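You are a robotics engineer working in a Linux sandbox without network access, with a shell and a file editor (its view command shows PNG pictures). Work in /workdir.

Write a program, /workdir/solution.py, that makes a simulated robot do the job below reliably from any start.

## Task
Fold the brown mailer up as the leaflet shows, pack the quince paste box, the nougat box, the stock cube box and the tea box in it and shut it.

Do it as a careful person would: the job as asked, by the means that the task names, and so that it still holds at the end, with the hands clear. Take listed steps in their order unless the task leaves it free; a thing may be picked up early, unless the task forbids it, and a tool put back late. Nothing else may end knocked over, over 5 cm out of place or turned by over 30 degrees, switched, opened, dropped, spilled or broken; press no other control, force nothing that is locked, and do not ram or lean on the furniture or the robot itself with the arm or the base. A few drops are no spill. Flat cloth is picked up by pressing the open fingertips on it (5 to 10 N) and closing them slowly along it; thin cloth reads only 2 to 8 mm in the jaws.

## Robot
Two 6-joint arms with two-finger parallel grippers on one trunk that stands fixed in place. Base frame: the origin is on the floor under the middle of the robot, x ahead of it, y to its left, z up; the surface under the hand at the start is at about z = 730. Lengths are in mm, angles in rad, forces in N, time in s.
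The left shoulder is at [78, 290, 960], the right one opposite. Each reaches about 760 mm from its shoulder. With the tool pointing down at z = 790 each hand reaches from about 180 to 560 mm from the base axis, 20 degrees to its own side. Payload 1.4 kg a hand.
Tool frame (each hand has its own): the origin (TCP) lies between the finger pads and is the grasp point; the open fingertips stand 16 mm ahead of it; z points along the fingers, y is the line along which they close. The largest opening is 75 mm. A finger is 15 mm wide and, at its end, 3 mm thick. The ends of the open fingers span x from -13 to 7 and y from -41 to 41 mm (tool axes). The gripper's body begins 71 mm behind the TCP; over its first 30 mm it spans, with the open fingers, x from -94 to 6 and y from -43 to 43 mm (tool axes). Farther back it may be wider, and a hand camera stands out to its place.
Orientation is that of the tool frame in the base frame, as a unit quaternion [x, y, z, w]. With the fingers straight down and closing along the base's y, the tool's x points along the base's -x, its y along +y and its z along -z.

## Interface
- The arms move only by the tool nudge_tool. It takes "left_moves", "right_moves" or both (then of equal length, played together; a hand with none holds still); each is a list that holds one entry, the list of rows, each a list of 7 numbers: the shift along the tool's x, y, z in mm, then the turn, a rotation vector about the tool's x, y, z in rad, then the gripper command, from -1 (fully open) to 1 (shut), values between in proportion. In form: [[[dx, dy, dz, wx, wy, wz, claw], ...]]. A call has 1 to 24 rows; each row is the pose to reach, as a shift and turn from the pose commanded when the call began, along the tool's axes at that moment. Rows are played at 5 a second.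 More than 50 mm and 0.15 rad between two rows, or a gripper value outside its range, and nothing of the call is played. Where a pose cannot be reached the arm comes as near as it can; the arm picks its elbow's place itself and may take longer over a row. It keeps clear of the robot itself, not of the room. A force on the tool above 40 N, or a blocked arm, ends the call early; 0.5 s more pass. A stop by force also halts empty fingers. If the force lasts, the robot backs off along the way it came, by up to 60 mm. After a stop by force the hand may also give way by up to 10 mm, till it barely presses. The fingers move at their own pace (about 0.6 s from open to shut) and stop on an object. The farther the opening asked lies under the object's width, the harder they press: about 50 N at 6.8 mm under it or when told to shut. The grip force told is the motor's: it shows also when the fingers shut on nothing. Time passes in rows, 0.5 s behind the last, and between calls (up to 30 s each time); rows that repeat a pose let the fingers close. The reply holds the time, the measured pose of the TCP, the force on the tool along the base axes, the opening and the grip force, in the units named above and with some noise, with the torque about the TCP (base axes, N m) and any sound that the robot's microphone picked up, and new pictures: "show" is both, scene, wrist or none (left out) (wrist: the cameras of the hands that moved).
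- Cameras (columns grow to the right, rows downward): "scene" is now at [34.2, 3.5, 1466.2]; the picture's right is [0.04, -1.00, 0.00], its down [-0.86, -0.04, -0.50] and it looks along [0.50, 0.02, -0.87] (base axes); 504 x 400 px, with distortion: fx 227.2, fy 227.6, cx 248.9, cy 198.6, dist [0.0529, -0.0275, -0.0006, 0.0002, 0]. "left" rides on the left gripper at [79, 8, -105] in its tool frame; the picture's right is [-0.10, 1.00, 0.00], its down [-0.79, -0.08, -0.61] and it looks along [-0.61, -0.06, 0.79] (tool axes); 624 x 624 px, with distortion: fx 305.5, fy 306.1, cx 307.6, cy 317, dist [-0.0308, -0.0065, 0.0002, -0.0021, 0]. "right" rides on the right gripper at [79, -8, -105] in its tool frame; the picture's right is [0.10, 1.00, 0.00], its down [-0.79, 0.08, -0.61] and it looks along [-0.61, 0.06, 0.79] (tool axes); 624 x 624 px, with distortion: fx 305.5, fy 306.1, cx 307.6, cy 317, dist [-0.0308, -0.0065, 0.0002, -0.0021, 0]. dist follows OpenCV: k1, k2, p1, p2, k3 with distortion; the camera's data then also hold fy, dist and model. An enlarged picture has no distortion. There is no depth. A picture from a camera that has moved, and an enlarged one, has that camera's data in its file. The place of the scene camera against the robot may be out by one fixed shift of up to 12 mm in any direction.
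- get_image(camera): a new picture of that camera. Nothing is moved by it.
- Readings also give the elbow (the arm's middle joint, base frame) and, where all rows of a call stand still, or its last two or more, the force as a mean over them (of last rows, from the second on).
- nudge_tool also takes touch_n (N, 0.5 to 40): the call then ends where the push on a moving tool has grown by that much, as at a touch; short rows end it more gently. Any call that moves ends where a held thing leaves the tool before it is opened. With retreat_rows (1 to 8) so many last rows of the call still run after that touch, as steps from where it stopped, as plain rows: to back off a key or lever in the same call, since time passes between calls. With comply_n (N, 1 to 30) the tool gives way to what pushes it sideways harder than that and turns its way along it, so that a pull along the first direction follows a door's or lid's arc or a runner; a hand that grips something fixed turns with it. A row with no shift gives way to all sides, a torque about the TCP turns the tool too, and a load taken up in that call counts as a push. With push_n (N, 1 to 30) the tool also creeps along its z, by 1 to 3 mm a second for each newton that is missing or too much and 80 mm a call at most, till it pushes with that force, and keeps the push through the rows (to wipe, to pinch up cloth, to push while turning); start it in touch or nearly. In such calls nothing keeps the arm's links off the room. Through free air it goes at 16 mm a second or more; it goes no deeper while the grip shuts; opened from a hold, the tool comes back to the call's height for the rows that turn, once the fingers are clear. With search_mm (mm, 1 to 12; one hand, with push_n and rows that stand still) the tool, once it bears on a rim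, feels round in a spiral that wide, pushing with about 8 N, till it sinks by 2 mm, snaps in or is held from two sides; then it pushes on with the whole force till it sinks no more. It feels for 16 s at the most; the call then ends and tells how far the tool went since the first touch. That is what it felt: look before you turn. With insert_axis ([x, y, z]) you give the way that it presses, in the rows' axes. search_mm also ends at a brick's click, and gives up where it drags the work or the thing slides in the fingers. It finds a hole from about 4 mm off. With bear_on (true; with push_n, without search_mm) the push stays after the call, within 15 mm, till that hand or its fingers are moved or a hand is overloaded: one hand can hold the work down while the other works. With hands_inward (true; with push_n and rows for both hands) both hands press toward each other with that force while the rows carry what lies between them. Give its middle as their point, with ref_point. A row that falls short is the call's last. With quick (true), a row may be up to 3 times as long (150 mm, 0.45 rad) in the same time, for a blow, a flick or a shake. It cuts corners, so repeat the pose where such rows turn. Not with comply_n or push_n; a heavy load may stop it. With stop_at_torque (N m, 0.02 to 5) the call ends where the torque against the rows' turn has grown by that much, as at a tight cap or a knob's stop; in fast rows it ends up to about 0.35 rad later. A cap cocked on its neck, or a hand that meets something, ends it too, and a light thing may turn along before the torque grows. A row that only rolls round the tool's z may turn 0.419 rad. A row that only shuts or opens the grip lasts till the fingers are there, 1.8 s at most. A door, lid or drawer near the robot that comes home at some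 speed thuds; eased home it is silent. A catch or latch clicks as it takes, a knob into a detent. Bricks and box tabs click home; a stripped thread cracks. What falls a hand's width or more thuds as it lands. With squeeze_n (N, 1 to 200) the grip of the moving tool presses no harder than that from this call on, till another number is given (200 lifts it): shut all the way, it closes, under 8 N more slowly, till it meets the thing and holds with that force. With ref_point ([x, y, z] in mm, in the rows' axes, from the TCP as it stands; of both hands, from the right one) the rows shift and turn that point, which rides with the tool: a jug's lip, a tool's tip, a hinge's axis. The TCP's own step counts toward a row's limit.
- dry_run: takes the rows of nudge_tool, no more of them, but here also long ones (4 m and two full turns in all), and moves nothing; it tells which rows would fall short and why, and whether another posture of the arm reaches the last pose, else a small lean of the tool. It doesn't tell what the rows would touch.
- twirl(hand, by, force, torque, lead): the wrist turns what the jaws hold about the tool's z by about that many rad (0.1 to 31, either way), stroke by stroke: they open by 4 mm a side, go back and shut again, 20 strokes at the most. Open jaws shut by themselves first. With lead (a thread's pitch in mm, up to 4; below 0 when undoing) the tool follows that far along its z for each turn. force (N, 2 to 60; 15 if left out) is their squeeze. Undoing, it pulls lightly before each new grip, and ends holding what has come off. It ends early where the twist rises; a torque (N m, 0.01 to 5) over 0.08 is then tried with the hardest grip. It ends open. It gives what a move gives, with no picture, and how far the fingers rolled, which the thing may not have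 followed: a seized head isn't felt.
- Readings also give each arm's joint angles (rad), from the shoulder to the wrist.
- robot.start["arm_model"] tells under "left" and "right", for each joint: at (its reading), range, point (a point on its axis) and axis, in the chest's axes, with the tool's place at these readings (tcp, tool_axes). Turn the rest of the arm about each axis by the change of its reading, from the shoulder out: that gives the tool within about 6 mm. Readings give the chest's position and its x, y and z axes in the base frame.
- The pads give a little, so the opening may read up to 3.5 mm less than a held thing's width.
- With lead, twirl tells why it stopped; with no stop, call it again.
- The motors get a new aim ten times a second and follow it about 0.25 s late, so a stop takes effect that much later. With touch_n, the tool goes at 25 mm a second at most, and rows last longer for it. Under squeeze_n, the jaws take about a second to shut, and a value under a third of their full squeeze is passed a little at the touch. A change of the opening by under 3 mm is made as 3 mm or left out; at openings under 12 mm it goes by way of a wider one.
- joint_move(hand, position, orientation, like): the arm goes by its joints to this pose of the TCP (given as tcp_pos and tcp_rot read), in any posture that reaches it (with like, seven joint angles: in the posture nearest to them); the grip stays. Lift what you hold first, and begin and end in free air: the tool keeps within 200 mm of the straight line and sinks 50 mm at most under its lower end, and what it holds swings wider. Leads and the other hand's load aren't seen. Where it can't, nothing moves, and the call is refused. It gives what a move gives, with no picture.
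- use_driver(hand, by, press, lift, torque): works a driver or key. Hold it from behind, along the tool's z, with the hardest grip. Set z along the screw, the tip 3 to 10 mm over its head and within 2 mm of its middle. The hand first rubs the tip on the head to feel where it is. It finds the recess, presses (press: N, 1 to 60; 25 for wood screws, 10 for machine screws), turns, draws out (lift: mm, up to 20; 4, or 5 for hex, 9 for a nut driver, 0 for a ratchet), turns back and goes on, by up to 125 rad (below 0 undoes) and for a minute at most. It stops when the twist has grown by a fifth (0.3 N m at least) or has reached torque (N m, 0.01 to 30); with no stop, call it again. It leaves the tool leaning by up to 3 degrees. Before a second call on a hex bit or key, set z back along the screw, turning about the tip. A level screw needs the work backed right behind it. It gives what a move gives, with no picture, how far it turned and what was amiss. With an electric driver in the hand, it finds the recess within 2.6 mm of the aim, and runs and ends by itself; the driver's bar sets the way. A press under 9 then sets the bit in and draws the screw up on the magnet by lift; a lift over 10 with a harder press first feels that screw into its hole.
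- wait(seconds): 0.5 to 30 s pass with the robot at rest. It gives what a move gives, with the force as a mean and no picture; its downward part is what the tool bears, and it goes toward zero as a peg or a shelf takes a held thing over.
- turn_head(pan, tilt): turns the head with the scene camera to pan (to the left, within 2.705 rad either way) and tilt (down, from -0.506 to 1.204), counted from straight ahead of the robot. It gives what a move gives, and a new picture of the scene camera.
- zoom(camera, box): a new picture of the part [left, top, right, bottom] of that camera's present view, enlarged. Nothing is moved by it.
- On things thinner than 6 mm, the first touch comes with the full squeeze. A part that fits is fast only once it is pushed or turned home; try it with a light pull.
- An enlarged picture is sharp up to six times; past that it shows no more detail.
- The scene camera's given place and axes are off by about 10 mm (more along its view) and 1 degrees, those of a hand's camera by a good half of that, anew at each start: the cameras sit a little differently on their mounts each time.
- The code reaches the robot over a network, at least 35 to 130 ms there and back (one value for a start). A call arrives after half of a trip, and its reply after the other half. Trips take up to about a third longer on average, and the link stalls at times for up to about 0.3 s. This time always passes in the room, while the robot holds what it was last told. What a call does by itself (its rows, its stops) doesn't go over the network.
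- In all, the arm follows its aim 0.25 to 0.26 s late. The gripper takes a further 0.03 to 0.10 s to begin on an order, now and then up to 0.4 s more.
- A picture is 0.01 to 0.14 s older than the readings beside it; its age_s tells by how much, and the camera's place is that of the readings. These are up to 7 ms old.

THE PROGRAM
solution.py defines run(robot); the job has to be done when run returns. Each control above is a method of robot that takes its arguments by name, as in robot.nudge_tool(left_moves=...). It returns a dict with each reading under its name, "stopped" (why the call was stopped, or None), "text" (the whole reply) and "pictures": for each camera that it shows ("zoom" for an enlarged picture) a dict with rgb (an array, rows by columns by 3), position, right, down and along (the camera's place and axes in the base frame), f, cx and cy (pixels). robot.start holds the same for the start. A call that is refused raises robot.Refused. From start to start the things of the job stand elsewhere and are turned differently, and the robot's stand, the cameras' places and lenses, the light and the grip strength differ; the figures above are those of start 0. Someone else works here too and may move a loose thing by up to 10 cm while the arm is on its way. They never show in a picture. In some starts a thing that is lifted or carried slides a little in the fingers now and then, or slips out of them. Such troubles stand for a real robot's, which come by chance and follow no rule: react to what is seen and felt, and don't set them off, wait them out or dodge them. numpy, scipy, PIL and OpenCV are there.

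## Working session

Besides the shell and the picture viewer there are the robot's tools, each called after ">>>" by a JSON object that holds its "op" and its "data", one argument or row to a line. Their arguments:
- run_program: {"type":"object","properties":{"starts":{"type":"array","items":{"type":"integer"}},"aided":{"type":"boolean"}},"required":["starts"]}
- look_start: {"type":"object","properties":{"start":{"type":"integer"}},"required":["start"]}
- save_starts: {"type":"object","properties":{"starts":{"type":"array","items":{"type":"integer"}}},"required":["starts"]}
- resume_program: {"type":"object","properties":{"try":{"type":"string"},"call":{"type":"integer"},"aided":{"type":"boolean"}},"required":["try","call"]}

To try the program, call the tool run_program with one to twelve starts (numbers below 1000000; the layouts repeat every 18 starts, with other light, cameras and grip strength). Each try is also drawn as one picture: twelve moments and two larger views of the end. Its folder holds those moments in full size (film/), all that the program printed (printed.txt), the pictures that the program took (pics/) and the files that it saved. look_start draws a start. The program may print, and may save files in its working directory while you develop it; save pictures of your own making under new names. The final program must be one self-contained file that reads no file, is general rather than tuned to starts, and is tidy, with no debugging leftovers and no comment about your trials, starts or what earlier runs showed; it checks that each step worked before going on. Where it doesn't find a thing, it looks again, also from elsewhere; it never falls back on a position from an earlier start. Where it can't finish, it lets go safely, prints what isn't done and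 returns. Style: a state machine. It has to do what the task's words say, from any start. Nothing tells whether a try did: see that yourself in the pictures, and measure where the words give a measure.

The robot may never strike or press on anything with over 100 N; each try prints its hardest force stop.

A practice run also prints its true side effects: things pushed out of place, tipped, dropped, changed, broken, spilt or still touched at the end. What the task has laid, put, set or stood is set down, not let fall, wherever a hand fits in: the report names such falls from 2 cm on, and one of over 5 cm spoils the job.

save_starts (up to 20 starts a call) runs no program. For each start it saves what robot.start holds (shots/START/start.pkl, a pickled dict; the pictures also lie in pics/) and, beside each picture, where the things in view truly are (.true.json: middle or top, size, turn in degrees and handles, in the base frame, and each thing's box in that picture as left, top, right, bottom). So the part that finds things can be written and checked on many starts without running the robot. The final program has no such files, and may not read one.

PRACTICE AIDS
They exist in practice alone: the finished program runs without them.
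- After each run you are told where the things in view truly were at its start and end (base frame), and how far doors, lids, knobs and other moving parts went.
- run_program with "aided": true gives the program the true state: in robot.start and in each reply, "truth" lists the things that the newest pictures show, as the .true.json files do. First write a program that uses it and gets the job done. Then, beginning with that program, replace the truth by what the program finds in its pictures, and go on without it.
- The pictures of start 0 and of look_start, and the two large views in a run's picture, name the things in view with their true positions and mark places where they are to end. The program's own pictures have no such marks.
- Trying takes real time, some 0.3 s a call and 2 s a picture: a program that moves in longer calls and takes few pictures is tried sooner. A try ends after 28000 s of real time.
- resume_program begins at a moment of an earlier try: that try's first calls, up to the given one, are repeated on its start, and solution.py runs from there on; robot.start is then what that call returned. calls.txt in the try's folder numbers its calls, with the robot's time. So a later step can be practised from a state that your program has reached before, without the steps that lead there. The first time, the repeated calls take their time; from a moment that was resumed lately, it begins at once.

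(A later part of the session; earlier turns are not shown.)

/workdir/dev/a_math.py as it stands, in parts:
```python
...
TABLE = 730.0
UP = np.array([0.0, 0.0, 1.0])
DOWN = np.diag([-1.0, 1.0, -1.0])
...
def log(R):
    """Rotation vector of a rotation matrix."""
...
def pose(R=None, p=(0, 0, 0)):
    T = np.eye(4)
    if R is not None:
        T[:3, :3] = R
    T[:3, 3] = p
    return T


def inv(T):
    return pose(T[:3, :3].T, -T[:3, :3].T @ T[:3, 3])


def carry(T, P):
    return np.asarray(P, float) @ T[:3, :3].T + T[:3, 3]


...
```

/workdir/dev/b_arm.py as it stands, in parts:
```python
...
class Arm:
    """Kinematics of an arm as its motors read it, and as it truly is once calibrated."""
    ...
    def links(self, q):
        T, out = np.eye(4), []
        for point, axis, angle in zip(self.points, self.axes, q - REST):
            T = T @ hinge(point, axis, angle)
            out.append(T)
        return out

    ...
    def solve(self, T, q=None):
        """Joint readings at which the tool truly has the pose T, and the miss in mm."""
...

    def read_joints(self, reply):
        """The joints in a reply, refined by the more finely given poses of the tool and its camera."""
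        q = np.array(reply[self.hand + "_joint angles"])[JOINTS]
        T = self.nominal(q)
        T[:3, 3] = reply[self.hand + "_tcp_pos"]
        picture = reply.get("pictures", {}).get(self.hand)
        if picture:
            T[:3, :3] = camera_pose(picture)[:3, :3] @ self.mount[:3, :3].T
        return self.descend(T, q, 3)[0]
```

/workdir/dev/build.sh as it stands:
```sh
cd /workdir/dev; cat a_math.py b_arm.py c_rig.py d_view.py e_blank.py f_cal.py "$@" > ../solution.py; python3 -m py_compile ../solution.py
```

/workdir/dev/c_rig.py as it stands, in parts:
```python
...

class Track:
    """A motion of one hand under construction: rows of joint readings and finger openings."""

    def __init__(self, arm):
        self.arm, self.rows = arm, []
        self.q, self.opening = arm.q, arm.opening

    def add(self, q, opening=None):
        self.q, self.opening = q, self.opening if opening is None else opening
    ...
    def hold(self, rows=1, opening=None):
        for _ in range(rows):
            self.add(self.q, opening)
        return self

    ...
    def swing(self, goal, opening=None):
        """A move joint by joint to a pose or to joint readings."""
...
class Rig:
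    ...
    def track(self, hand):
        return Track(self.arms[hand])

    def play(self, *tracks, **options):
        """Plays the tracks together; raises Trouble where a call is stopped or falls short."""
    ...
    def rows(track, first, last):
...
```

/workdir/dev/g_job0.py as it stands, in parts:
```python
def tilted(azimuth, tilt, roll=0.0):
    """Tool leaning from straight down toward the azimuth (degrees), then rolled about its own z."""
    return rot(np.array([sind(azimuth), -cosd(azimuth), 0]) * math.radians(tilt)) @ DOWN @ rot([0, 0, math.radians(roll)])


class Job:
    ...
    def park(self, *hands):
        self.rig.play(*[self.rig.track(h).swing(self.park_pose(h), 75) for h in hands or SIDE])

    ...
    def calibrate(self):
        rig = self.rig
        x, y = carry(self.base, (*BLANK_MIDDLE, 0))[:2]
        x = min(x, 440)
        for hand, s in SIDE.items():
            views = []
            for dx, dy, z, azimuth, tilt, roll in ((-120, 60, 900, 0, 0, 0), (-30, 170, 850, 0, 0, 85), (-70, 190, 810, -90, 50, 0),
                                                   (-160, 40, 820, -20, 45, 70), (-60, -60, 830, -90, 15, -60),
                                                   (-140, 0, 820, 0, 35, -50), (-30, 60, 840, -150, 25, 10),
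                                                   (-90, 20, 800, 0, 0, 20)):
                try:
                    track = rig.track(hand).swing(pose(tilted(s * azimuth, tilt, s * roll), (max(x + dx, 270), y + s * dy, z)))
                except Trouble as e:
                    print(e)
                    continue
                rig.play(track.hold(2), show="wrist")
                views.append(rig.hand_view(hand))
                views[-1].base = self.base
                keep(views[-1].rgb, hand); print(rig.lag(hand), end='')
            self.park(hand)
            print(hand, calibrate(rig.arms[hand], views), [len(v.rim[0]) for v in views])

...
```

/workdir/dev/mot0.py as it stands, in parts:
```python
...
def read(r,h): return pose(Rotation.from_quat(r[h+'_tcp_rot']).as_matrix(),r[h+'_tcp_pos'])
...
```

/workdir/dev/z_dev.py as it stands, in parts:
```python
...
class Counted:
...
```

>>> {"op": "run_program", "data": {
  "starts": [11],
  "aided": true
}}

```text
start 11: the program crashed; ended at 21 s after 8 calls; force stops 0; side effects: none; picture: runs/006_start11/film.png
truly, at the start (base frame, mm): brown mailer middle [392.0, 9.0, 731.0], turned -80.0 degrees; quince paste box middle [584.0, 423.0, 739.0], turned 153.0 degrees; brown mailer inside top [396.0, 10.0, 733.0], turned -80.0 degrees; nougat box middle [426.0, -305.0, 739.0], turned -129.0 degrees; stock cube box middle [591.0, 259.0, 739.0], turned -99.0 degrees; tea box middle [580.0, -180.0, 739.0], turned -139.0 degrees; brown mailer left inner wall middle [360.0, 197.0, 731.0], turned to 0.0 degrees (shut 90.0, open 0.0); brown mailer left wall top middle [365.0, 166.0, 731.0], turned to 0.0 degrees (shut 90.0, open 0.0); brown mailer left outer wall middle [370.0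, 135.0, 731.0], turned to -0.0 degrees (shut 90.0, open 0.0); brown mailer left front ear middle [289.0, 113.0, 731.0], turned to -0.0 degrees (shut 90.0, open 0.0); brown mailer left back ear middle [454.0, 142.0, 731.0], turned to 0.0 degrees (shut 90.0, open 0.0); brown mailer right front ear middle [330.0, -123.0, 731.0], turned to -0.0 degrees (shut 90.0, open 0.0); brown mailer front wall middle [309.0, -5.0, 731.0], turned to 0.0 degrees (shut 90.0, open 0.0); brown mailer right outer wall middle [414.0, -116.0, 731.0], turned to -0.0 degrees (shut 90.0, open 0.0); brown mailer left lid wing middle [541.0, 145.0, 731.0], turned to 0.0 degrees (shut 90.0, open 0.0); brown mailer right wall top middle [419.0, -147.0, 731.0], turned to 0.0 degrees (shut 90.0, open 0.0)
truly, at the end (base frame, mm): brown mailer middle [392.0, 9.0, 731.0], turned -80.0 degrees; quince paste box middle [584.0, 423.0, 739.0], turned 153.0 degrees; brown mailer inside top [396.0, 10.0, 733.0], turned -80.0 degrees; nougat box middle [426.0, -305.0, 739.0], turned -129.0 degrees; stock cube box middle [591.0, 259.0, 739.0], turned -99.0 degrees; tea box middle [580.0, -180.0, 739.0], turned -139.0 degrees; brown mailer front wall middle [309.0, -5.0, 731.0], turned to 0.0 degrees (shut 90.0, open 0.0); brown mailer left front ear middle [289.0, 113.0, 731.0], turned to -0.0 degrees (shut 90.0, open 0.0); brown mailer left outer wall middle [370.0, 135.0, 731.0], turned to -0.0 degrees (shut 90.0, open 0.0); brown mailer left wall top middle [365.0, 166.0, 731.0], turned to 0.0 degrees (shut 90.0, open 0.0); brown mailer right front ear middle [330.0, -123.0, 731.0], turned to -0.0 degrees (shut 90.0, open 0.0); brown mailer left inner wall middle [360.0, 197.0, 731.0], turned to 0.0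 degrees (shut 90.0, open 0.0); brown mailer back wall middle [476.0, 24.0, 731.0], turned to -0.0 degrees (shut 90.0, open 0.0); brown mailer right outer wall middle [414.0, -116.0, 731.0], turned to -0.0 degrees (shut 90.0, open 0.0); brown mailer left back ear middle [454.0, 142.0, 731.0], turned to 0.0 degrees (shut 90.0, open 0.0); brown mailer right wall top middle [419.0, -147.0, 731.0], turned to 0.0 degrees (shut 90.0, open 0.0)
truly, parts that move: brown mailer left inner wall turns from 90 (shut) to 0 (open) degrees: 0 at the start, 0 to 0 on the way, 0 at the end; brown mailer left wall top turns from 90 (shut) to 0 (open) degrees: 0 at the start, 0 to 0 on the way, 0 at the end; brown mailer left outer wall turns from 90 (shut) to 0 (open) degrees: -0 at the start, -0 to -0 on the way, -0 at the end; brown mailer left front ear turns from 90 (shut) to 0 (open) degrees: -0 at the start, -0 to -0 on the way, -0 at the end; brown mailer left back ear turns from 90 (shut) to 0 (open) degrees: 0 at the start, 0 to 0 on the way, 0 at the end; brown mailer right front ear turns from 90 (shut) to 0 (open) degrees: -0 at the start, -0 to -0 on the way, -0 at the end; brown mailer front wall turns from 90 (shut) to 0 (open) degrees: 0 at the start, 0 to 0 on the way, 0 at the end; brown mailer right outer wall turns from 90 (shut) to 0 (open) degrees: -0 at the start, -0 to -0 on the way, -0 at the end
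blank [395.1  10.5 731.4] -80.61007881566421 0.9573684772607781 0.9596774193548387
[-1.5  0.7 -0.9][-0.2  1.5 -0.3][-0.2  0.9 -1.6][ 0.1 -0.   0.4]   <8> left hand out of reach, approached as far as the arm can: row 7 (row 7: the arm would meet the robot's body; short by 6.0 mm and 0.087 rad)
Traceback (most recent call last):
  File "solution.py", line 721, in run
    job.survey(); job.calibrate(); checkpoint(job, 'cal'); sheets(16); SHOTS.clear(); os.rename('sheet0.png', 'cal.png')
                  ~~~~~~~~~~~~~^^
  File "solution.py", line 649, in calibrate
    rig.play(track.hold(2), show="wrist")
    ~~~~~~~~^^^^^^^^^^^^^^^^^^^^^^^^^^^^^
  File "solution.py", line 298, in play
    raise Trouble(f"a move was cut short: {self.reply['stopped'] or short[0]}")
<run_path>.Trouble: a move was cut short: left hand out of reach, approached as far as the arm can: row 7 (row 7: the arm would meet the robot's body; short by 6.0 mm and 0.087 rad)
```

```bash
cd /workdir/dev; cat > x2.py <<'E'
def dry(rig, hand, *Ts):
    arm = rig.arms[hand]; rows = []
    for T in Ts:
        D = inv(arm.aim) @ T; rows.append([*D[:3, 3].tolist(), *log(D[:3, :3]).tolist(), 1 - arm.opening / 37.5])
    r = rig.robot.dry_run(**{hand + '_moves': [rows]})
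    return [l for l in r['text'].split('\n') if not l.startswith(('left_','right_','time','chest','head','left joints','right joints'))]
def run(robot):
    job = Job(Counted(robot)); rig = job.rig
    job.park()
    for y in (100, 250):
      for z in (750, 770, 790, 810, 830, 860):
        print(y, z, dry(rig, 'left', pose(DOWN, (350, y, z)), pose(DOWN, (150, y, z))))
    for z in (760, 830, 900):
        R = tilted(0, 0, 90)
        print('roll', z, dry(rig, 'left', pose(R, (350, 100, z)), pose(R, (150, 100, z))))
    rig.play(rig.track('right').swing(pose(DOWN, (380, -60, 800)), 0)); rig.play(rig.track('left').hold(4, 0))
    for x in (380, 300, 460):
        print('hands', x, dry(rig, 'left', pose(DOWN, (x, 250, 800)), pose(DOWN, (x, -60, 800))))
    for t in (20, 40):
        R = tilted(-90, t); print('tilt', t, dry(rig, 'left', pose(R, (380, 200, 800)), pose(R, (380, -100, 800))))
    r = robot.joint_move(hand='left', position=[330, 150, 880], orientation=[0, 1, 0, 0]); print(r['time'], r['left_tcp_pos'], r['left_tcp_rot'])
    for k in range(3):
      for d in (1, -1):
        r = robot.nudge_tool(left_moves=[[[10*d, 10*d, 10*d, .05*d, .05*d, .05*d, 1], [0]*6+[1]]]); print(r['left_tcp_pos'], r['left_tcp_rot'])
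E
sh build.sh g_job0.py z_dev.py x2.py
```

```text
(no output)
```

>>> {"op": "run_program", "data": {
  "starts": [12]
}}

```text
start 12: the program ran to its end; ended at 16 s after 30 calls; force stops 0; side effects: none; picture: runs/007_start12/film.png
truly, at the start (base frame, mm): brown mailer middle [519.0, 24.0, 732.0], turned 49.0 degrees; quince paste box middle [614.0, 389.0, 739.0], turned 148.0 degrees; brown mailer inside top [516.0, 26.0, 733.0], turned 49.0 degrees; nougat box middle [420.0, -191.0, 739.0], turned -179.0 degrees; stock cube box middle [472.0, 487.0, 739.0], turned 33.0 degrees; tea box middle [624.0, -183.0, 739.0], turned -166.0 degrees; brown mailer tuck flap middle [332.0, 187.0, 731.0], turned to 0.0 degrees (shut 90.0, open 0.0); brown mailer left inner wall middle [394.0, -120.0, 732.0], turned to 0.0 degrees (shut 90.0, open 0.0); brown mailer right lid wing middle [462.0, 216.0, 732.0], turned to 0.0 degrees (shut 90.0, open 0.0); brown mailer left front ear middle [504.0, -122.0, 732.0], turned to -0.0 degrees (shut 90.0, open 0.0); brown mailer left wall top middle [415.0, -96.0, 732.0], turned to 0.0 degrees (shut 90.0, open 0.0)
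truly, at the end (base frame, mm): brown mailer middle [519.0, 24.0, 732.0], turned 49.0 degrees; quince paste box middle [614.0, 389.0, 739.0], turned 148.0 degrees; brown mailer inside top [516.0, 26.0, 733.0], turned 49.0 degrees; nougat box middle [420.0, -191.0, 739.0], turned -179.0 degrees; stock cube box middle [472.0, 487.0, 739.0], turned 33.0 degrees; tea box middle [624.0, -183.0, 739.0], turned -166.0 degrees; brown mailer left wall top middle [415.0, -96.0, 732.0], turned to 0.0 degrees (shut 90.0, open 0.0); brown mailer left back ear middle [378.0, -12.0, 732.0], turned to 0.0 degrees (shut 90.0, open 0.0); brown mailer left outer wall middle [436.0, -72.0, 732.0], turned to 0.0 degrees (shut 90.0, open 0.0); brown mailer left inner wall middle [394.0, -120.0, 732.0], turned to 0.0 degrees (shut 90.0, open 0.0); brown mailer left lid wing middle [321.0, 53.0, 732.0], turned to 0.0 degrees (shut 90.0, open 0.0); brown mailer left front ear middle [504.0, -122.0, 732.0], turned to -0.0 degrees (shut 90.0, open 0.0); brown mailer tuck flap middle [332.0, 187.0, 731.0], turned to 0.0 degrees (shut 90.0, open 0.0); brown mailer lid middle [392.0, 134.0, 732.0], turned to 0.0 degrees (shut 90.0, open 0.0); brown mailer back wall middle [455.0, 79.0, 732.0], turned to -0.0 degrees (shut 90.0, open 0.0); brown mailer right lid wing middle [462.0, 216.0, 732.0], turned to 0.0 degrees (shut 90.0, open 0.0)
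truly, parts that move: brown mailer tuck flap turns from 90 (shut) to 0 (open) degrees: 0 at the start, 0 to 0 on the way, 0 at the end; brown mailer left inner wall turns from 90 (shut) to 0 (open) degrees: 0 at the start, 0 to 0 on the way, 0 at the end; brown mailer right lid wing turns from 90 (shut) to 0 (open) degrees: 0 at the start, 0 to 0 on the way, 0 at the end; brown mailer left front ear turns from 90 (shut) to 0 (open) degrees: -0 at the start, -0 to -0 on the way, -0 at the end; brown mailer left wall top turns from 90 (shut) to 0 (open) degrees: 0 at the start, 0 to 0 on the way, 0 at the end; brown mailer lid turns from 90 (shut) to 0 (open) degrees: 0 at the start, 0 to 0 on the way, 0 at the end; brown mailer left back ear turns from 90 (shut) to 0 (open) degrees: 0 at the start, 0 to 0 on the way, 0 at the end; brown mailer left outer wall turns from 90 (shut) to 0 (open) degrees: 0 at the start, 0 to 0 on the way, 0 at the end
y; short by 49.0 mm and 0.0 rad; no clear posture reaches the last pose from here)"]
250 790 ["left hand would fall short: row 2 (row 2: the arm would meet the robot's body; short by 40.0 mm and 0.0 rad; no clear posture reaches the last pose from here)"]
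250 810 ["left hand would fall short: row 2 (row 2: the arm would meet the robot's body; short by 64.0 mm and 0.0 rad; no clear posture reaches the last pose from here)"]
250 830 ["left hand would fall short: row 2 (row 2: the arm would meet the robot's body; short by 69.0 mm and 0.0 rad; no clear posture reaches the last pose from here)"]
250 860 ["left hand would fall short: row 2 (row 2: the arm would meet the robot's body; short by 64.0 mm and 0.0 rad; no clear posture reaches the last pose from here)"]
roll 760 ["left hand would fall short: row 2 (row 2: the arm would meet the robot's body; short by 78.0 mm and 0.0 rad; no clear posture reaches the last pose from here)"]
roll 830 ["left hand would fall short: row 2 (row 2: the arm would meet the robot's body; short by 67.0 mm and 0.0 rad; no clear posture reaches the last pose from here)"]
roll 900 ['every row is in reach']
hands 380 ['left hand would fall short: row 2 (row 2: the arm would meet the other arm; short by 150.0 mm and 0.0 rad; no clear posture reaches the last pose from here)']
hands 300 ['left hand would fall short: row 2 (row 2: the arm would meet the other arm; short by 111.0 mm and 0.0 rad; no clear posture reaches the last pose from here; it does with the tool turned by [0.367, -0.367, 0.0] rad about the base axes)']
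hands 460 ['left hand would fall short: row 2 (row 2: the arm would meet the other arm; short by 112.0 mm and 0.0 rad; no clear posture reaches the last pose from here)']
tilt 20 ['left hand would fall short: row 2 (row 2: the arm would meet the other arm; short by 134.0 mm and 0.0 rad; no clear posture reaches the last pose from here)']
tilt 40 ['left hand would fall short: row 2 (row 2: the arm would meet the other arm; short by 79.0 mm and 0.0 rad; no clear posture reaches the last pose from here; it does with the tool turned by [-0.524, 0.0, 0.0] rad about the base axes)']
9.7 [333.3, 147.9, 884.3] [0.0, 1.0, -0.007, 0.01]
[328.5, 151.4, 879.4] [0.002, 1.0, -0.003, 0.0]
[331.0, 148.6, 882.1] [0.0, 1.0, 0.001, 0.003]
[328.9, 151.2, 879.6] [0.001, 1.0, -0.004, -0.004]
[330.4, 148.1, 881.1] [-0.002, 1.0, 0.003, 0.003]
[328.1, 151.2, 878.1] [0.001, 1.0, -0.001, -0.003]
[329.8, 149.6, 880.5] [-0.001, 1.0, 0.004, 0.002]
```

```bash
cd /workdir; cut -c1-260 $(ls -d runs/* | tail -1)/printed.txt | head -14
```

```text
100 750 ["left hand would fall short: row 2 (row 2: the arm would meet the robot's body; short by 105.0 mm and 0.0 rad; no clear posture reaches the last pose from here; it does with the tool turned by [0.0, 0.524, 0.0] rad about the base axes)"]
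100 770 ["left hand would fall short: row 2 (row 2: the arm would meet the robot's body; short by 21.0 mm and 0.0 rad; no clear posture reaches the last pose from here)"]
100 790 ["left hand would fall short: row 2 (row 2: the arm would meet the robot's body; short by 22.0 mm and 0.0 rad; no clear posture reaches the last pose from here)"]
100 810 ["left hand would fall short: row 2 (row 2: the arm would meet the robot's body; short by 22.0 mm and 0.0 rad; no clear posture reaches the last pose from here)"]
100 830 ["left hand would fall short: row 2 (row 2: the arm would meet the robot's body; short by 21.0 mm and 0.0 rad; no clear posture reaches the last pose from here)"]
100 860 ["left hand would fall short: row 2 (row 2: the arm would meet the robot's body; short by 22.0 mm and 0.0 rad; no clear posture reaches the last pose from here)"]
250 750 ["left hand would fall short: row 2 (row 2: the arm would meet the robot's body; short by 105.0 mm and 0.0 rad; no clear posture reaches the last pose from here; it does with the tool turned by [0.0, 0.524, 0.0] rad about the base axes)"]
250 770 ["left hand would fall short: row 2 (row 2: the arm would meet the robot's body; short by 49.0 mm and 0.0 rad; no clear posture reaches the last pose from here)"]
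250 790 ["left hand would fall short: row 2 (row 2: the arm would meet the robot's body; short by 40.0 mm and 0.0 rad; no clear posture reaches the last pose from here)"]
250 810 ["left hand would fall short: row 2 (row 2: the arm would meet the robot's body; short by 64.0 mm and 0.0 rad; no clear posture reaches the last pose from here)"]
250 830 ["left hand would fall short: row 2 (row 2: the arm would meet the robot's body; short by 69.0 mm and 0.0 rad; no clear posture reaches the last pose from here)"]
250 860 ["left hand would fall short: row 2 (row 2: the arm would meet the robot's body; short by 64.0 mm and 0.0 rad; no clear posture reaches the last pose from here)"]
roll 760 ["left hand would fall short: row 2 (row 2: the arm would meet the robot's body; short by 78.0 mm and 0.0 rad; no clear posture reaches the last pose from here)"]
roll 830 ["left hand would fall short: row 2 (row 2: the arm would meet the robot's body; short by 67.0 mm and 0.0 rad; no clear posture reaches the last pose from here)"]
```

```bash
cd /workdir/dev; python3 - <<'E'
s=open('b_arm.py').read()
s=s.replace('''    def read_joints''','''    def balls(self, q, opening):
        """Balls (x, y, z, radius) that stand for the hand, its camera, the wrist and the forearm."""
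        L = [self.base @ T for T in self.links(q + self.offset)]
        tool, w = L[5] @ self.tip @ self.flange, opening / 2
        finger = [(0, 1, 12, 5), (-6, 3, 0, 10), (-14, 6, -18, 14), (-10, 12, -45, 17), (-45, 12, -45, 17), (-78, 13, -56, 16)]
        hand = [(x, s * (y + w), z, r) for x, y, z, r in finger for s in (1, -1)]
        hand += [(x, y, -76, 20) for x in (-10, -44, -78) for y in (-29, 0, 29)]
        hand += [(-44, 0, z, 33) for z in (-105, -135, -170)] + [(x, 0, -105, 8) for x in (5, 25, 45, 62)]
        hand = np.array(hand + [(79, 8 * self.side, -105, 18)], float)
        elbow, wrist, knuckle = carry(L[2], self.points[2]), carry(L[2], self.points[3]), self.points[4]
        rest = [(*carry(L[3], knuckle + UP * h), 38) for h in (0, 28)] + [(*wrist, 48)]
        rest += [(*carry(L[3], knuckle + (-40, 0, -10)), 38)] + [(*(wrist + (elbow - wrist) * t), 48) for t in (0.25, 0.5, 0.75)]
        return np.r_[np.c_[carry(tool, hand[:, :3]), hand[:, 3]], rest]

    def read_joints''')
open('b_arm.py','w').write(s)
s=open('c_rig.py').read()
s=s.replace('''class Track:''','''def body_room(balls):
    """Clearance of the balls from the plate that carries the arms."""
    outside = np.c_[balls[:, 0] - 160, np.abs(balls[:, 2] - 842) - 12].clip(0)
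    return (np.linalg.norm(outside, axis=1) - balls[:, 3]).min()


def room_between(a, b):
    return (np.linalg.norm(a[:, None, :3] - b[None, :, :3], axis=2) - a[:, None, 3] - b[None, :, 3]).min()


class Track:''')
open('c_rig.py','w').write(s)
s=open('g_job0.py').read()
s=s.replace('''                rig.play(track.hold(2), show="wrist")''','''                balls = [track.arm.balls(q, 75) for q, _ in track.rows]
                if min(body_room(b) for b in balls) < 25 or min((b[:, 2] - b[:, 3]).min() for b in balls) < TABLE + 35:
                    print('skip', dx, dy); continue
                rig.play(track.hold(2), show="wrist")''').replace("max(x + dx, 270)","max(x + dx, 310)")
open('g_job0.py','w').write(s)
E
cat > /tmp/t9.py <<'E'
for f in ['a_math','b_arm','c_rig','d_view','e_blank','f_cal','g_job0']: exec(open(f'/workdir/dev/{f}.py').read())
import pickle
st=pickle.load(open(f'/workdir/shots/12/start.pkl','rb'));L=Arm('left',st);R=Arm('right',st)
b=R.balls(R.solve(pose(DOWN,(380,-60,800)))[0],0)
for Rm,p in [(DOWN,(380,90,800)),(DOWN,(300,51,800)),(DOWN,(460,52,800)),(tilted(-90,20),(380,34,800)),(tilted(-90,40),(380,-21,800))]:
    print(room_between(b,L.balls(L.solve(pose(Rm,p))[0],0)))
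for Rm,p in [(DOWN,(255,100,750)),(DOWN,(171,100,770)),(DOWN,(171,100,860)),(tilted(0,0,90),(228,100,760)),(tilted(0,0,90),(217,100,830))]: print(body_room(L.balls(L.solve(pose(Rm,p))[0],75)))
E
python3 /tmp/t9.py; sh build.sh g_job0.py z_dev.py x1.py
```

```text
3.1185274939058445
0.6310888097589356
4.41971815478918
4.5784232339453155
-5.514247972272095
-0.6957615582146097
1.725679246731886
6.707219120969569
5.632749296768836
0.28641737563685865
```

>>> {"op": "run_program", "data": {
  "starts": [11],
  "aided": true
}}

```text
start 11: the program ran to its end; ended at 85 s after 39 calls; force stops 0; side effects: ob box is still touched; picture: runs/008_start11/film.png
truly, at the start (base frame, mm): brown mailer middle [392.0, 9.0, 731.0], turned -80.0 degrees; quince paste box middle [584.0, 423.0, 739.0], turned 153.0 degrees; brown mailer inside top [396.0, 10.0, 733.0], turned -80.0 degrees; nougat box middle [426.0, -305.0, 739.0], turned -129.0 degrees; stock cube box middle [591.0, 259.0, 739.0], turned -99.0 degrees; tea box middle [580.0, -180.0, 739.0], turned -139.0 degrees; brown mailer left inner wall middle [360.0, 197.0, 731.0], turned to 0.0 degrees (shut 90.0, open 0.0); brown mailer left wall top middle [365.0, 166.0, 731.0], turned to 0.0 degrees (shut 90.0, open 0.0); brown mailer left outer wall middle [370.0, 135.0, 731.0], turned to -0.0 degrees (shut 90.0, open 0.0); brown mailer left front ear middle [289.0, 113.0, 731.0], turned to -0.0 degrees (shut 90.0, open 0.0); brown mailer left back ear middle [454.0, 142.0, 731.0], turned to 0.0 degrees (shut 90.0, open 0.0); brown mailer right front ear middle [330.0, -123.0, 731.0], turned to -0.0 degrees (shut 90.0, open 0.0); brown mailer front wall middle [309.0, -5.0, 731.0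], turned to 0.0 degrees (shut 90.0, open 0.0); brown mailer right outer wall middle [414.0, -116.0, 731.0], turned to -0.0 degrees (shut 90.0, open 0.0); brown mailer left lid wing middle [541.0, 145.0, 731.0], turned to 0.0 degrees (shut 90.0, open 0.0); brown mailer right wall top middle [419.0, -147.0, 731.0], turned to 0.0 degrees (shut 90.0, open 0.0)
truly, at the end (base frame, mm): brown mailer middle [392.0, 9.0, 731.0], turned -80.0 degrees; quince paste box middle [584.0, 423.0, 739.0], turned 153.0 degrees; brown mailer inside top [396.0, 10.0, 733.0], turned -80.0 degrees; nougat box middle [426.0, -304.0, 739.0], turned -129.0 degrees; stock cube box middle [591.0, 259.0, 739.0], turned -99.0 degrees; tea box middle [580.0, -180.0, 739.0], turned -139.0 degrees; brown mailer right inner wall middle [425.0, -178.0, 732.0], turned to -0.0 degrees (shut 90.0, open 0.0); brown mailer right wall top middle [419.0, -147.0, 732.0], turned to -0.0 degrees (shut 90.0, open 0.0); brown mailer right outer wall middle [414.0, -116.0, 732.0], turned to 0.0 degrees (shut 90.0, open 0.0); brown mailer front wall middle [309.0, -5.0, 732.0], turned to 0.0 degrees (shut 90.0, open 0.0); brown mailer back wall middle [476.0, 24.0, 731.0], turned to 0.0 degrees (shut 90.0, open 0.0); brown mailer left outer wall middle [370.0, 135.0, 731.0], turned to 0.0 degrees (shut 90.0, open 0.0); brown mailer left front ear middle [289.0, 113.0, 732.0], turned to 0.0 degrees (shut 90.0, open 0.0); brown mailer right front ear middle [330.0, -123.0, 732.0], turned to 0.0 degrees (shut 90.0, open 0.0); brown mailer left back ear middle [454.0, 142.0, 731.0], turned to 0.0 degrees (shut 90.0, open 0.0); brown mailer right back ear middle [495.0, -94.0, 731.0], turned to 0.0 degrees (shut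 90.0, open 0.0)
truly, parts that move: brown mailer left inner wall turns from 90 (shut) to 0 (open) degrees: 0 at the start, 0 to 0 on the way, -0 at the end; brown mailer left wall top turns from 90 (shut) to 0 (open) degrees: 0 at the start, 0 to 0 on the way, -0 at the end; brown mailer left outer wall turns from 90 (shut) to 0 (open) degrees: -0 at the start, -0 to -0 on the way, 0 at the end; brown mailer left front ear turns from 90 (shut) to 0 (open) degrees: -0 at the start, -0 to -0 on the way, 0 at the end; brown mailer left back ear turns from 90 (shut) to 0 (open) degrees: 0 at the start, 0 to 0 on the way, 0 at the end; brown mailer right front ear turns from 90 (shut) to 0 (open) degrees: -0 at the start, -0 to -0 on the way, 0 at the end; brown mailer front wall turns from 90 (shut) to 0 (open) degrees: 0 at the start, 0 to 0 on the way, 0 at the end; brown mailer right outer wall turns from 90 (shut) to 0 (open) degrees: -0 at the start, -0 to -0 on the way, 0 at the end
blank [395.1  10.5 731.4] -80.60846340096317 0.9573684772607781 0.9596774193548387
[-1.3  0.8 -1.3][0.3 0.1 1.2][-0.9 -0.1 -2.4]skip -160 40
[-1.  -1.   0.7][-0.7  0.9 -2. ][ 4.4 -1.8  1.3][-0.4 -0.  -1.1]left (7, np.float64(0.80854676002568)) [281, 206, 340, 210, 235, 224, 227]
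[-1.3 -0.  -0.6][ 0.6 -0.3 -1.1][-1.2  0.  -2.1]skip -160 40
[-0.2 -0.2  0.3][-0.9 -0.7 -0.1]the right hand cannot reach [410. -40. 840.]
[-0.7  0.2  0.2]right (6, np.float64(0.6122444557627451)) [289, 258, 321, 212, 249, 184]
CHECKPOINT cal call 18 t=56.6
/workdir/runs/008_start11 True
[-2.9 -1.2  0.2] [-0.6, 0.4, 2.4]
[-3.7 -1.3  9.8] [-1.9, 1.4, 5.5]
above [234.2  -0.8   7.1] [-0.3, -0.2, 0.3] [-3.8 -1.5  9.8]
[23] above [392.0, 9.0, 731.0] -80.0 0 
down [231.9  -1.6   3.1] [-1.6, 0.1, 3.1] [-3.8 -1.5  9.8]
[25] down [392.0, 9.0, 731.0] -80.0 0 
butt [223.3  -0.9   2. ] [2.3, -3.5, 1.7] [-3.8 -1.5  9.7]
[27] butt [392.0, 9.0, 731.0] -80.0 0 
push [217.2   1.    1.9] [1.8, -3.7, 3.0] [-3.8 -1.6  9.7]
[29] push [392.0, 9.0, 731.0] -80.0 0 
up4 [215.8   0.1   2.5] [2.6, -2.8, -0.4] [-3.9 -1.6  9.7]
[31] up4 [392.0, 9.0, 731.0] -80.0 0 
up10 [209.4  -3.1   7.5] [2.5, 0.5, -1.9] [-3.9 -1.6  9.8]
[33] up10 [392.0, 9.0, 731.0] -80.0 0 
up20 [205.1  -4.1  16.5] [1.2, -0.9, -0.7] [-3.9 -1.7  9.7]
[35] up20 [392.0, 9.0, 731.0] -80.0 0 
in [196.1  -2.7  22.1] [1.6, -1.1, -0.8] [-3.9 -1.7  9.7]
[37] in [392.0, 9.0, 731.0] -80.0 0 
up [176.3  -2.7  52.4] [2.9, -0.6, -1.2] [-3.9 -1.7  9.7]
[39] up [392.0, 9.0, 731.0] -80.0 0
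```

```bash
cd /workdir; ls; ls dev runs; wc -l dev/*.py; cat dev/build.sh; cat dev/a_math.py dev/b_arm.py
```

```text
__pycache__
dev
pics
runs
shots
solution.py
start0
dev:
a_math.py
b_arm.py
build.sh
c_rig.py
d_view.py
e1.py
e2.py
e_blank.py
f_cal.py
g_job0.py
kin.py
mot0.py
vis0.py
x1.py
x2.py
z_dev.py

runs:
002_start1
003_start15
004_start15
005_start10
005_start11
005_start14
006_start11
007_start12
008_start11
  102 dev/a_math.py
  129 dev/b_arm.py
  137 dev/c_rig.py
   66 dev/d_view.py
   13 dev/e1.py
   29 dev/e2.py
  143 dev/e_blank.py
   54 dev/f_cal.py
   60 dev/g_job0.py
   59 dev/kin.py
   41 dev/mot0.py
   98 dev/vis0.py
   29 dev/x1.py
   24 dev/x2.py
   53 dev/z_dev.py
 1037 total
cd /workdir/dev; cat a_math.py b_arm.py c_rig.py d_view.py e_blank.py f_cal.py "$@" > ../solution.py; python3 -m py_compile ../solution.py
import math

import cv2
import numpy as np
from scipy.ndimage import map_coordinates
from scipy.optimize import least_squares
from scipy.spatial.transform import Rotation

TABLE = 730.0
UP = np.array([0.0, 0.0, 1.0])
DOWN = np.diag([-1.0, 1.0, -1.0])
SIDE = {"left": 1, "right": -1}
OTHER = {"left": "right", "right": "left"}


# ---------------------------------------------------------------- geometry

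def unit(v):
    v = np.asarray(v, float)
    return v / np.linalg.norm(v)


def rot(v):
    """Rotation matrix of a rotation vector."""
    return cv2.Rodrigues(np.array(v, float))[0]


def log(R):
    """Rotation vector of a rotation matrix."""
    w = np.array([R[2, 1] - R[1, 2], R[0, 2] - R[2, 0], R[1, 0] - R[0, 1]]) / 2
    s, c = math.sqrt(w @ w), (R[0, 0] + R[1, 1] + R[2, 2] - 1) / 2
    if c < -0.9:
        return Rotation.from_matrix(R).as_rotvec()
    return w if s < 1e-9 else w * (math.atan2(s, c) / s)


def pose(R=None, p=(0, 0, 0)):
    T = np.eye(4)
    if R is not None:
        T[:3, :3] = R
    T[:3, 3] = p
    return T


def inv(T):
    return pose(T[:3, :3].T, -T[:3, :3].T @ T[:3, 3])


def carry(T, P):
    return np.asarray(P, float) @ T[:3, :3].T + T[:3, 3]


def twist(x):
    return pose(rot(x[3:]), x[:3])


def hinge(point, axis, angle):
    R = rot(axis * angle)
    return pose(R, point - R @ point)


def shifted(T, d):
    return pose(T[:3, :3], T[:3, 3] + d)


def blend(A, B, t):
    return pose(rot(log(B[:3, :3] @ A[:3, :3].T) * t) @ A[:3, :3], A[:3, 3] * (1 - t) + B[:3, 3] * t)


def gap(A, B):
    """Distance and angle between two poses."""
    return np.linalg.norm(A[:3, 3] - B[:3, 3]), np.linalg.norm(log(A[:3, :3].T @ B[:3, :3]))


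def axes(z, x=None, y=None):
    """Orientation with this z axis and, as nearly as possible, this x or y axis."""
    z = unit(z)
    if x is None:
        x = np.cross(y, z)
    x = unit(x - z * np.dot(x, z))
    return np.c_[x, np.cross(z, x), z]


def flat_pose(x, y, yaw, z):
    return pose(rot([0, 0, yaw]), (x, y, z))


def yaw_of(T):
    return math.atan2(T[1, 0], T[0, 0])


def wrap(a):
    return (a + math.pi) % (2 * math.pi) - math.pi


def cosd(a):
    return math.cos(math.radians(a))


def sind(a):
    return math.sin(math.radians(a))


# ---------------------------------------------------------------- one arm

JOINTS = [0, 1, 3, 4, 5, 6]
REST = np.array([0, 0, np.pi / 2, 0, np.pi / 2, 0])
LINK_MASS = np.array([0.15, 1.47, 0.98, 0.46, 0.35, 0.75])
LINK_CENTRE = np.array([[10, 0, 21], [20, 0, 173], [150, 0, 359], [325, 0, 411], [350, 0, 365], [430, 0, 361.0]])
FLEX = np.radians([0, 0.08, 0, 0.52, 0.9, 0])       # give of each joint under gravity, per N m
FRICTION = np.radians([0.18, 0.55, 0.42, 0.32, 0.42, 0.3])   # how far each joint trails its aim


def read_pose(reply, hand):
    return pose(Rotation.from_quat(reply[hand + "_tcp_rot"]).as_matrix(), reply[hand + "_tcp_pos"])


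def camera_pose(picture):
    return pose(np.c_[unit(picture["right"]), unit(picture["down"]), unit(picture["along"])], picture["position"])


class Arm:
    """Kinematics of an arm as its motors read it, and as it truly is once calibrated."""

    def __init__(self, hand, start):
        self.hand, self.side = hand, SIDE[hand]
        model = start["arm_model"][hand]
        chest = pose(np.array(start["chest axes"]).T.round(), np.round(start["chest position"]))
        at = np.array(model["at"])[JOINTS]
        self.low, self.high = np.array(model["range"])[JOINTS].T
        self.points = carry(chest, np.array(model["point"])[JOINTS])
        self.axes = np.array([unit(a) for a in np.array(model["axis"])[JOINTS]])
        self.tip = chest @ pose(axes(model["tool_axes"][2], x=np.array(model["tool_axes"][0])), model["tcp"])
        links = self.links(2 * REST - at)
        self.points = np.array([carry(L, p) for L, p in zip(links, self.points)])
        self.axes = np.array([(L[:3, :3] @ a).round() for L, a in zip(links, self.axes)])
        self.tip = links[-1] @ self.tip
        self.tip[:3, :3] = self.tip[:3, :3].round()
        self.root = pose(None, self.points[0])
        self.mount = inv(self.nominal(at)) @ camera_pose(start["pictures"][hand])
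        self.set_errors(np.zeros(22))
        self.q = at                                 # the joints as wanted
        self.aim = read_pose(start, hand)           # the pose last commanded
        self.lead = np.zeros(6)                     # the way each joint last went, -1 to 1
        self.bias = np.zeros(3)
        self.opening = float(np.clip(start[hand + "_gripper_width"], 0, 75))

    def set_errors(self, x):
        self.errors = np.array(x)
        self.base = self.root @ twist(x[0:6]) @ inv(self.root)
        self.offset = np.r_[0, x[6:10], 0]
        self.flange = twist(x[10:16])
        self.lens = self.mount @ twist(x[16:22])

    def links(self, q):
        T, out = np.eye(4), []
        for point, axis, angle in zip(self.points, self.axes, q - REST):
            T = T @ hinge(point, axis, angle)
            out.append(T)
        return out

    def nominal(self, q):
        return self.links(q)[-1] @ self.tip

    def sag(self, q):
        L = np.array(self.links(q))
        R, t = L[:, :3, :3], L[:, :3, 3]
        centre = np.einsum("nij,nj->ni", R, LINK_CENTRE + self.points[0]) + t
        point, axis = np.einsum("nij,nj->ni", R, self.points) + t, np.einsum("nij,nj->ni", R, self.axes)
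        weight = LINK_MASS * 9.81e-3
        lever = np.cumsum((centre * weight[:, None])[::-1], 0)[::-1] - point * np.cumsum(weight[::-1])[::-1, None]
        return FLEX * (axis[:, 1] * lever[:, 0] - axis[:, 0] * lever[:, 1])

    def tool(self, q=None):
        q = self.q if q is None else q
        return self.base @ self.nominal(q + self.offset + self.sag(q)) @ self.flange

    def descend(self, goal, q, steps=40):
        """Joints that bring the nominal chain to the goal, and the miss in mm."""
        scale = np.array([1, 1, 1, 200, 200, 200.0])
        for _ in range(steps):
            L = np.array(self.links(q))
            T = L[-1] @ self.tip
            miss = np.r_[goal[:3, 3] - T[:3, 3], log(goal[:3, :3] @ T[:3, :3].T)] * scale
            if np.abs(miss).max() < 0.02:
                break
            axis = np.einsum("nij,nj->ni", L[:, :3, :3], self.axes)
            point = np.einsum("nij,nj->ni", L[:, :3, :3], self.points) + L[:, :3, 3]
            J = np.r_[np.cross(axis, T[:3, 3] - point).T, 200 * axis.T]
            step = np.linalg.solve(J.T @ J + 20 * np.eye(6), J.T @ miss)
            q = np.clip(q + step * min(1, 0.4 / np.abs(step).max()), self.low + 0.03, self.high - 0.03)
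        return q, np.linalg.norm(miss)

    def solve(self, T, q=None):
        """Joint readings at which the tool truly has the pose T, and the miss in mm."""
        goal = inv(self.base) @ T @ inv(self.flange)
        if q is None:
            wrist = carry(goal, (-44, 0, -166)) - self.points[0]
            turn = -self.side * math.atan2(wrist[1], wrist[0])
            q = np.array([turn, 0.6, 1.5, 0.6, 1.57, 0])
            q[5] = min(np.linspace(-1.8, 1.8, 5), key=lambda r: gap(self.nominal(np.r_[q[:5], r]), goal)[1])
        else:
            q = q + self.offset
        bent, miss = self.descend(goal, q)
        q = bent - self.offset - self.sag(bent - self.offset)
        return q, miss + 200 * np.abs(q - np.clip(q, self.low + 0.02, self.high - 0.02)).sum()

    def balls(self, q, opening):
        """Balls (x, y, z, radius) that stand for the hand, its camera, the wrist and the forearm."""
        L = [self.base @ T for T in self.links(q + self.offset)]
        tool, w = L[5] @ self.tip @ self.flange, opening / 2
        finger = [(0, 1, 12, 5), (-6, 3, 0, 10), (-14, 6, -18, 14), (-10, 12, -45, 17), (-45, 12, -45, 17), (-78, 13, -56, 16)]
        hand = [(x, s * (y + w), z, r) for x, y, z, r in finger for s in (1, -1)]
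        hand += [(x, y, -76, 20) for x in (-10, -44, -78) for y in (-29, 0, 29)]
        hand += [(-44, 0, z, 33) for z in (-105, -135, -170)] + [(x, 0, -105, 8) for x in (5, 25, 45, 62)]
        hand = np.array(hand + [(79, 8 * self.side, -105, 18)], float)
        elbow, wrist, knuckle = carry(L[2], self.points[2]), carry(L[2], self.points[3]), self.points[4]
        rest = [(*carry(L[3], knuckle + UP * h), 38) for h in (0, 28)] + [(*wrist, 48)]
        rest += [(*carry(L[3], knuckle + (-40, 0, -10)), 38)] + [(*(wrist + (elbow - wrist) * t), 48) for t in (0.25, 0.5, 0.75)]
        return np.r_[np.c_[carry(tool, hand[:, :3]), hand[:, 3]], rest]

    def read_joints(self, reply):
        """The joints in a reply, refined by the more finely given poses of the tool and its camera."""
        q = np.array(reply[self.hand + "_joint angles"])[JOINTS]
        T = self.nominal(q)
        T[:3, 3] = reply[self.hand + "_tcp_pos"]
        picture = reply.get("pictures", {}).get(self.hand)
        if picture:
            T[:3, :3] = camera_pose(picture)[:3, :3] @ self.mount[:3, :3].T
        return self.descend(T, q, 3)[0]
```

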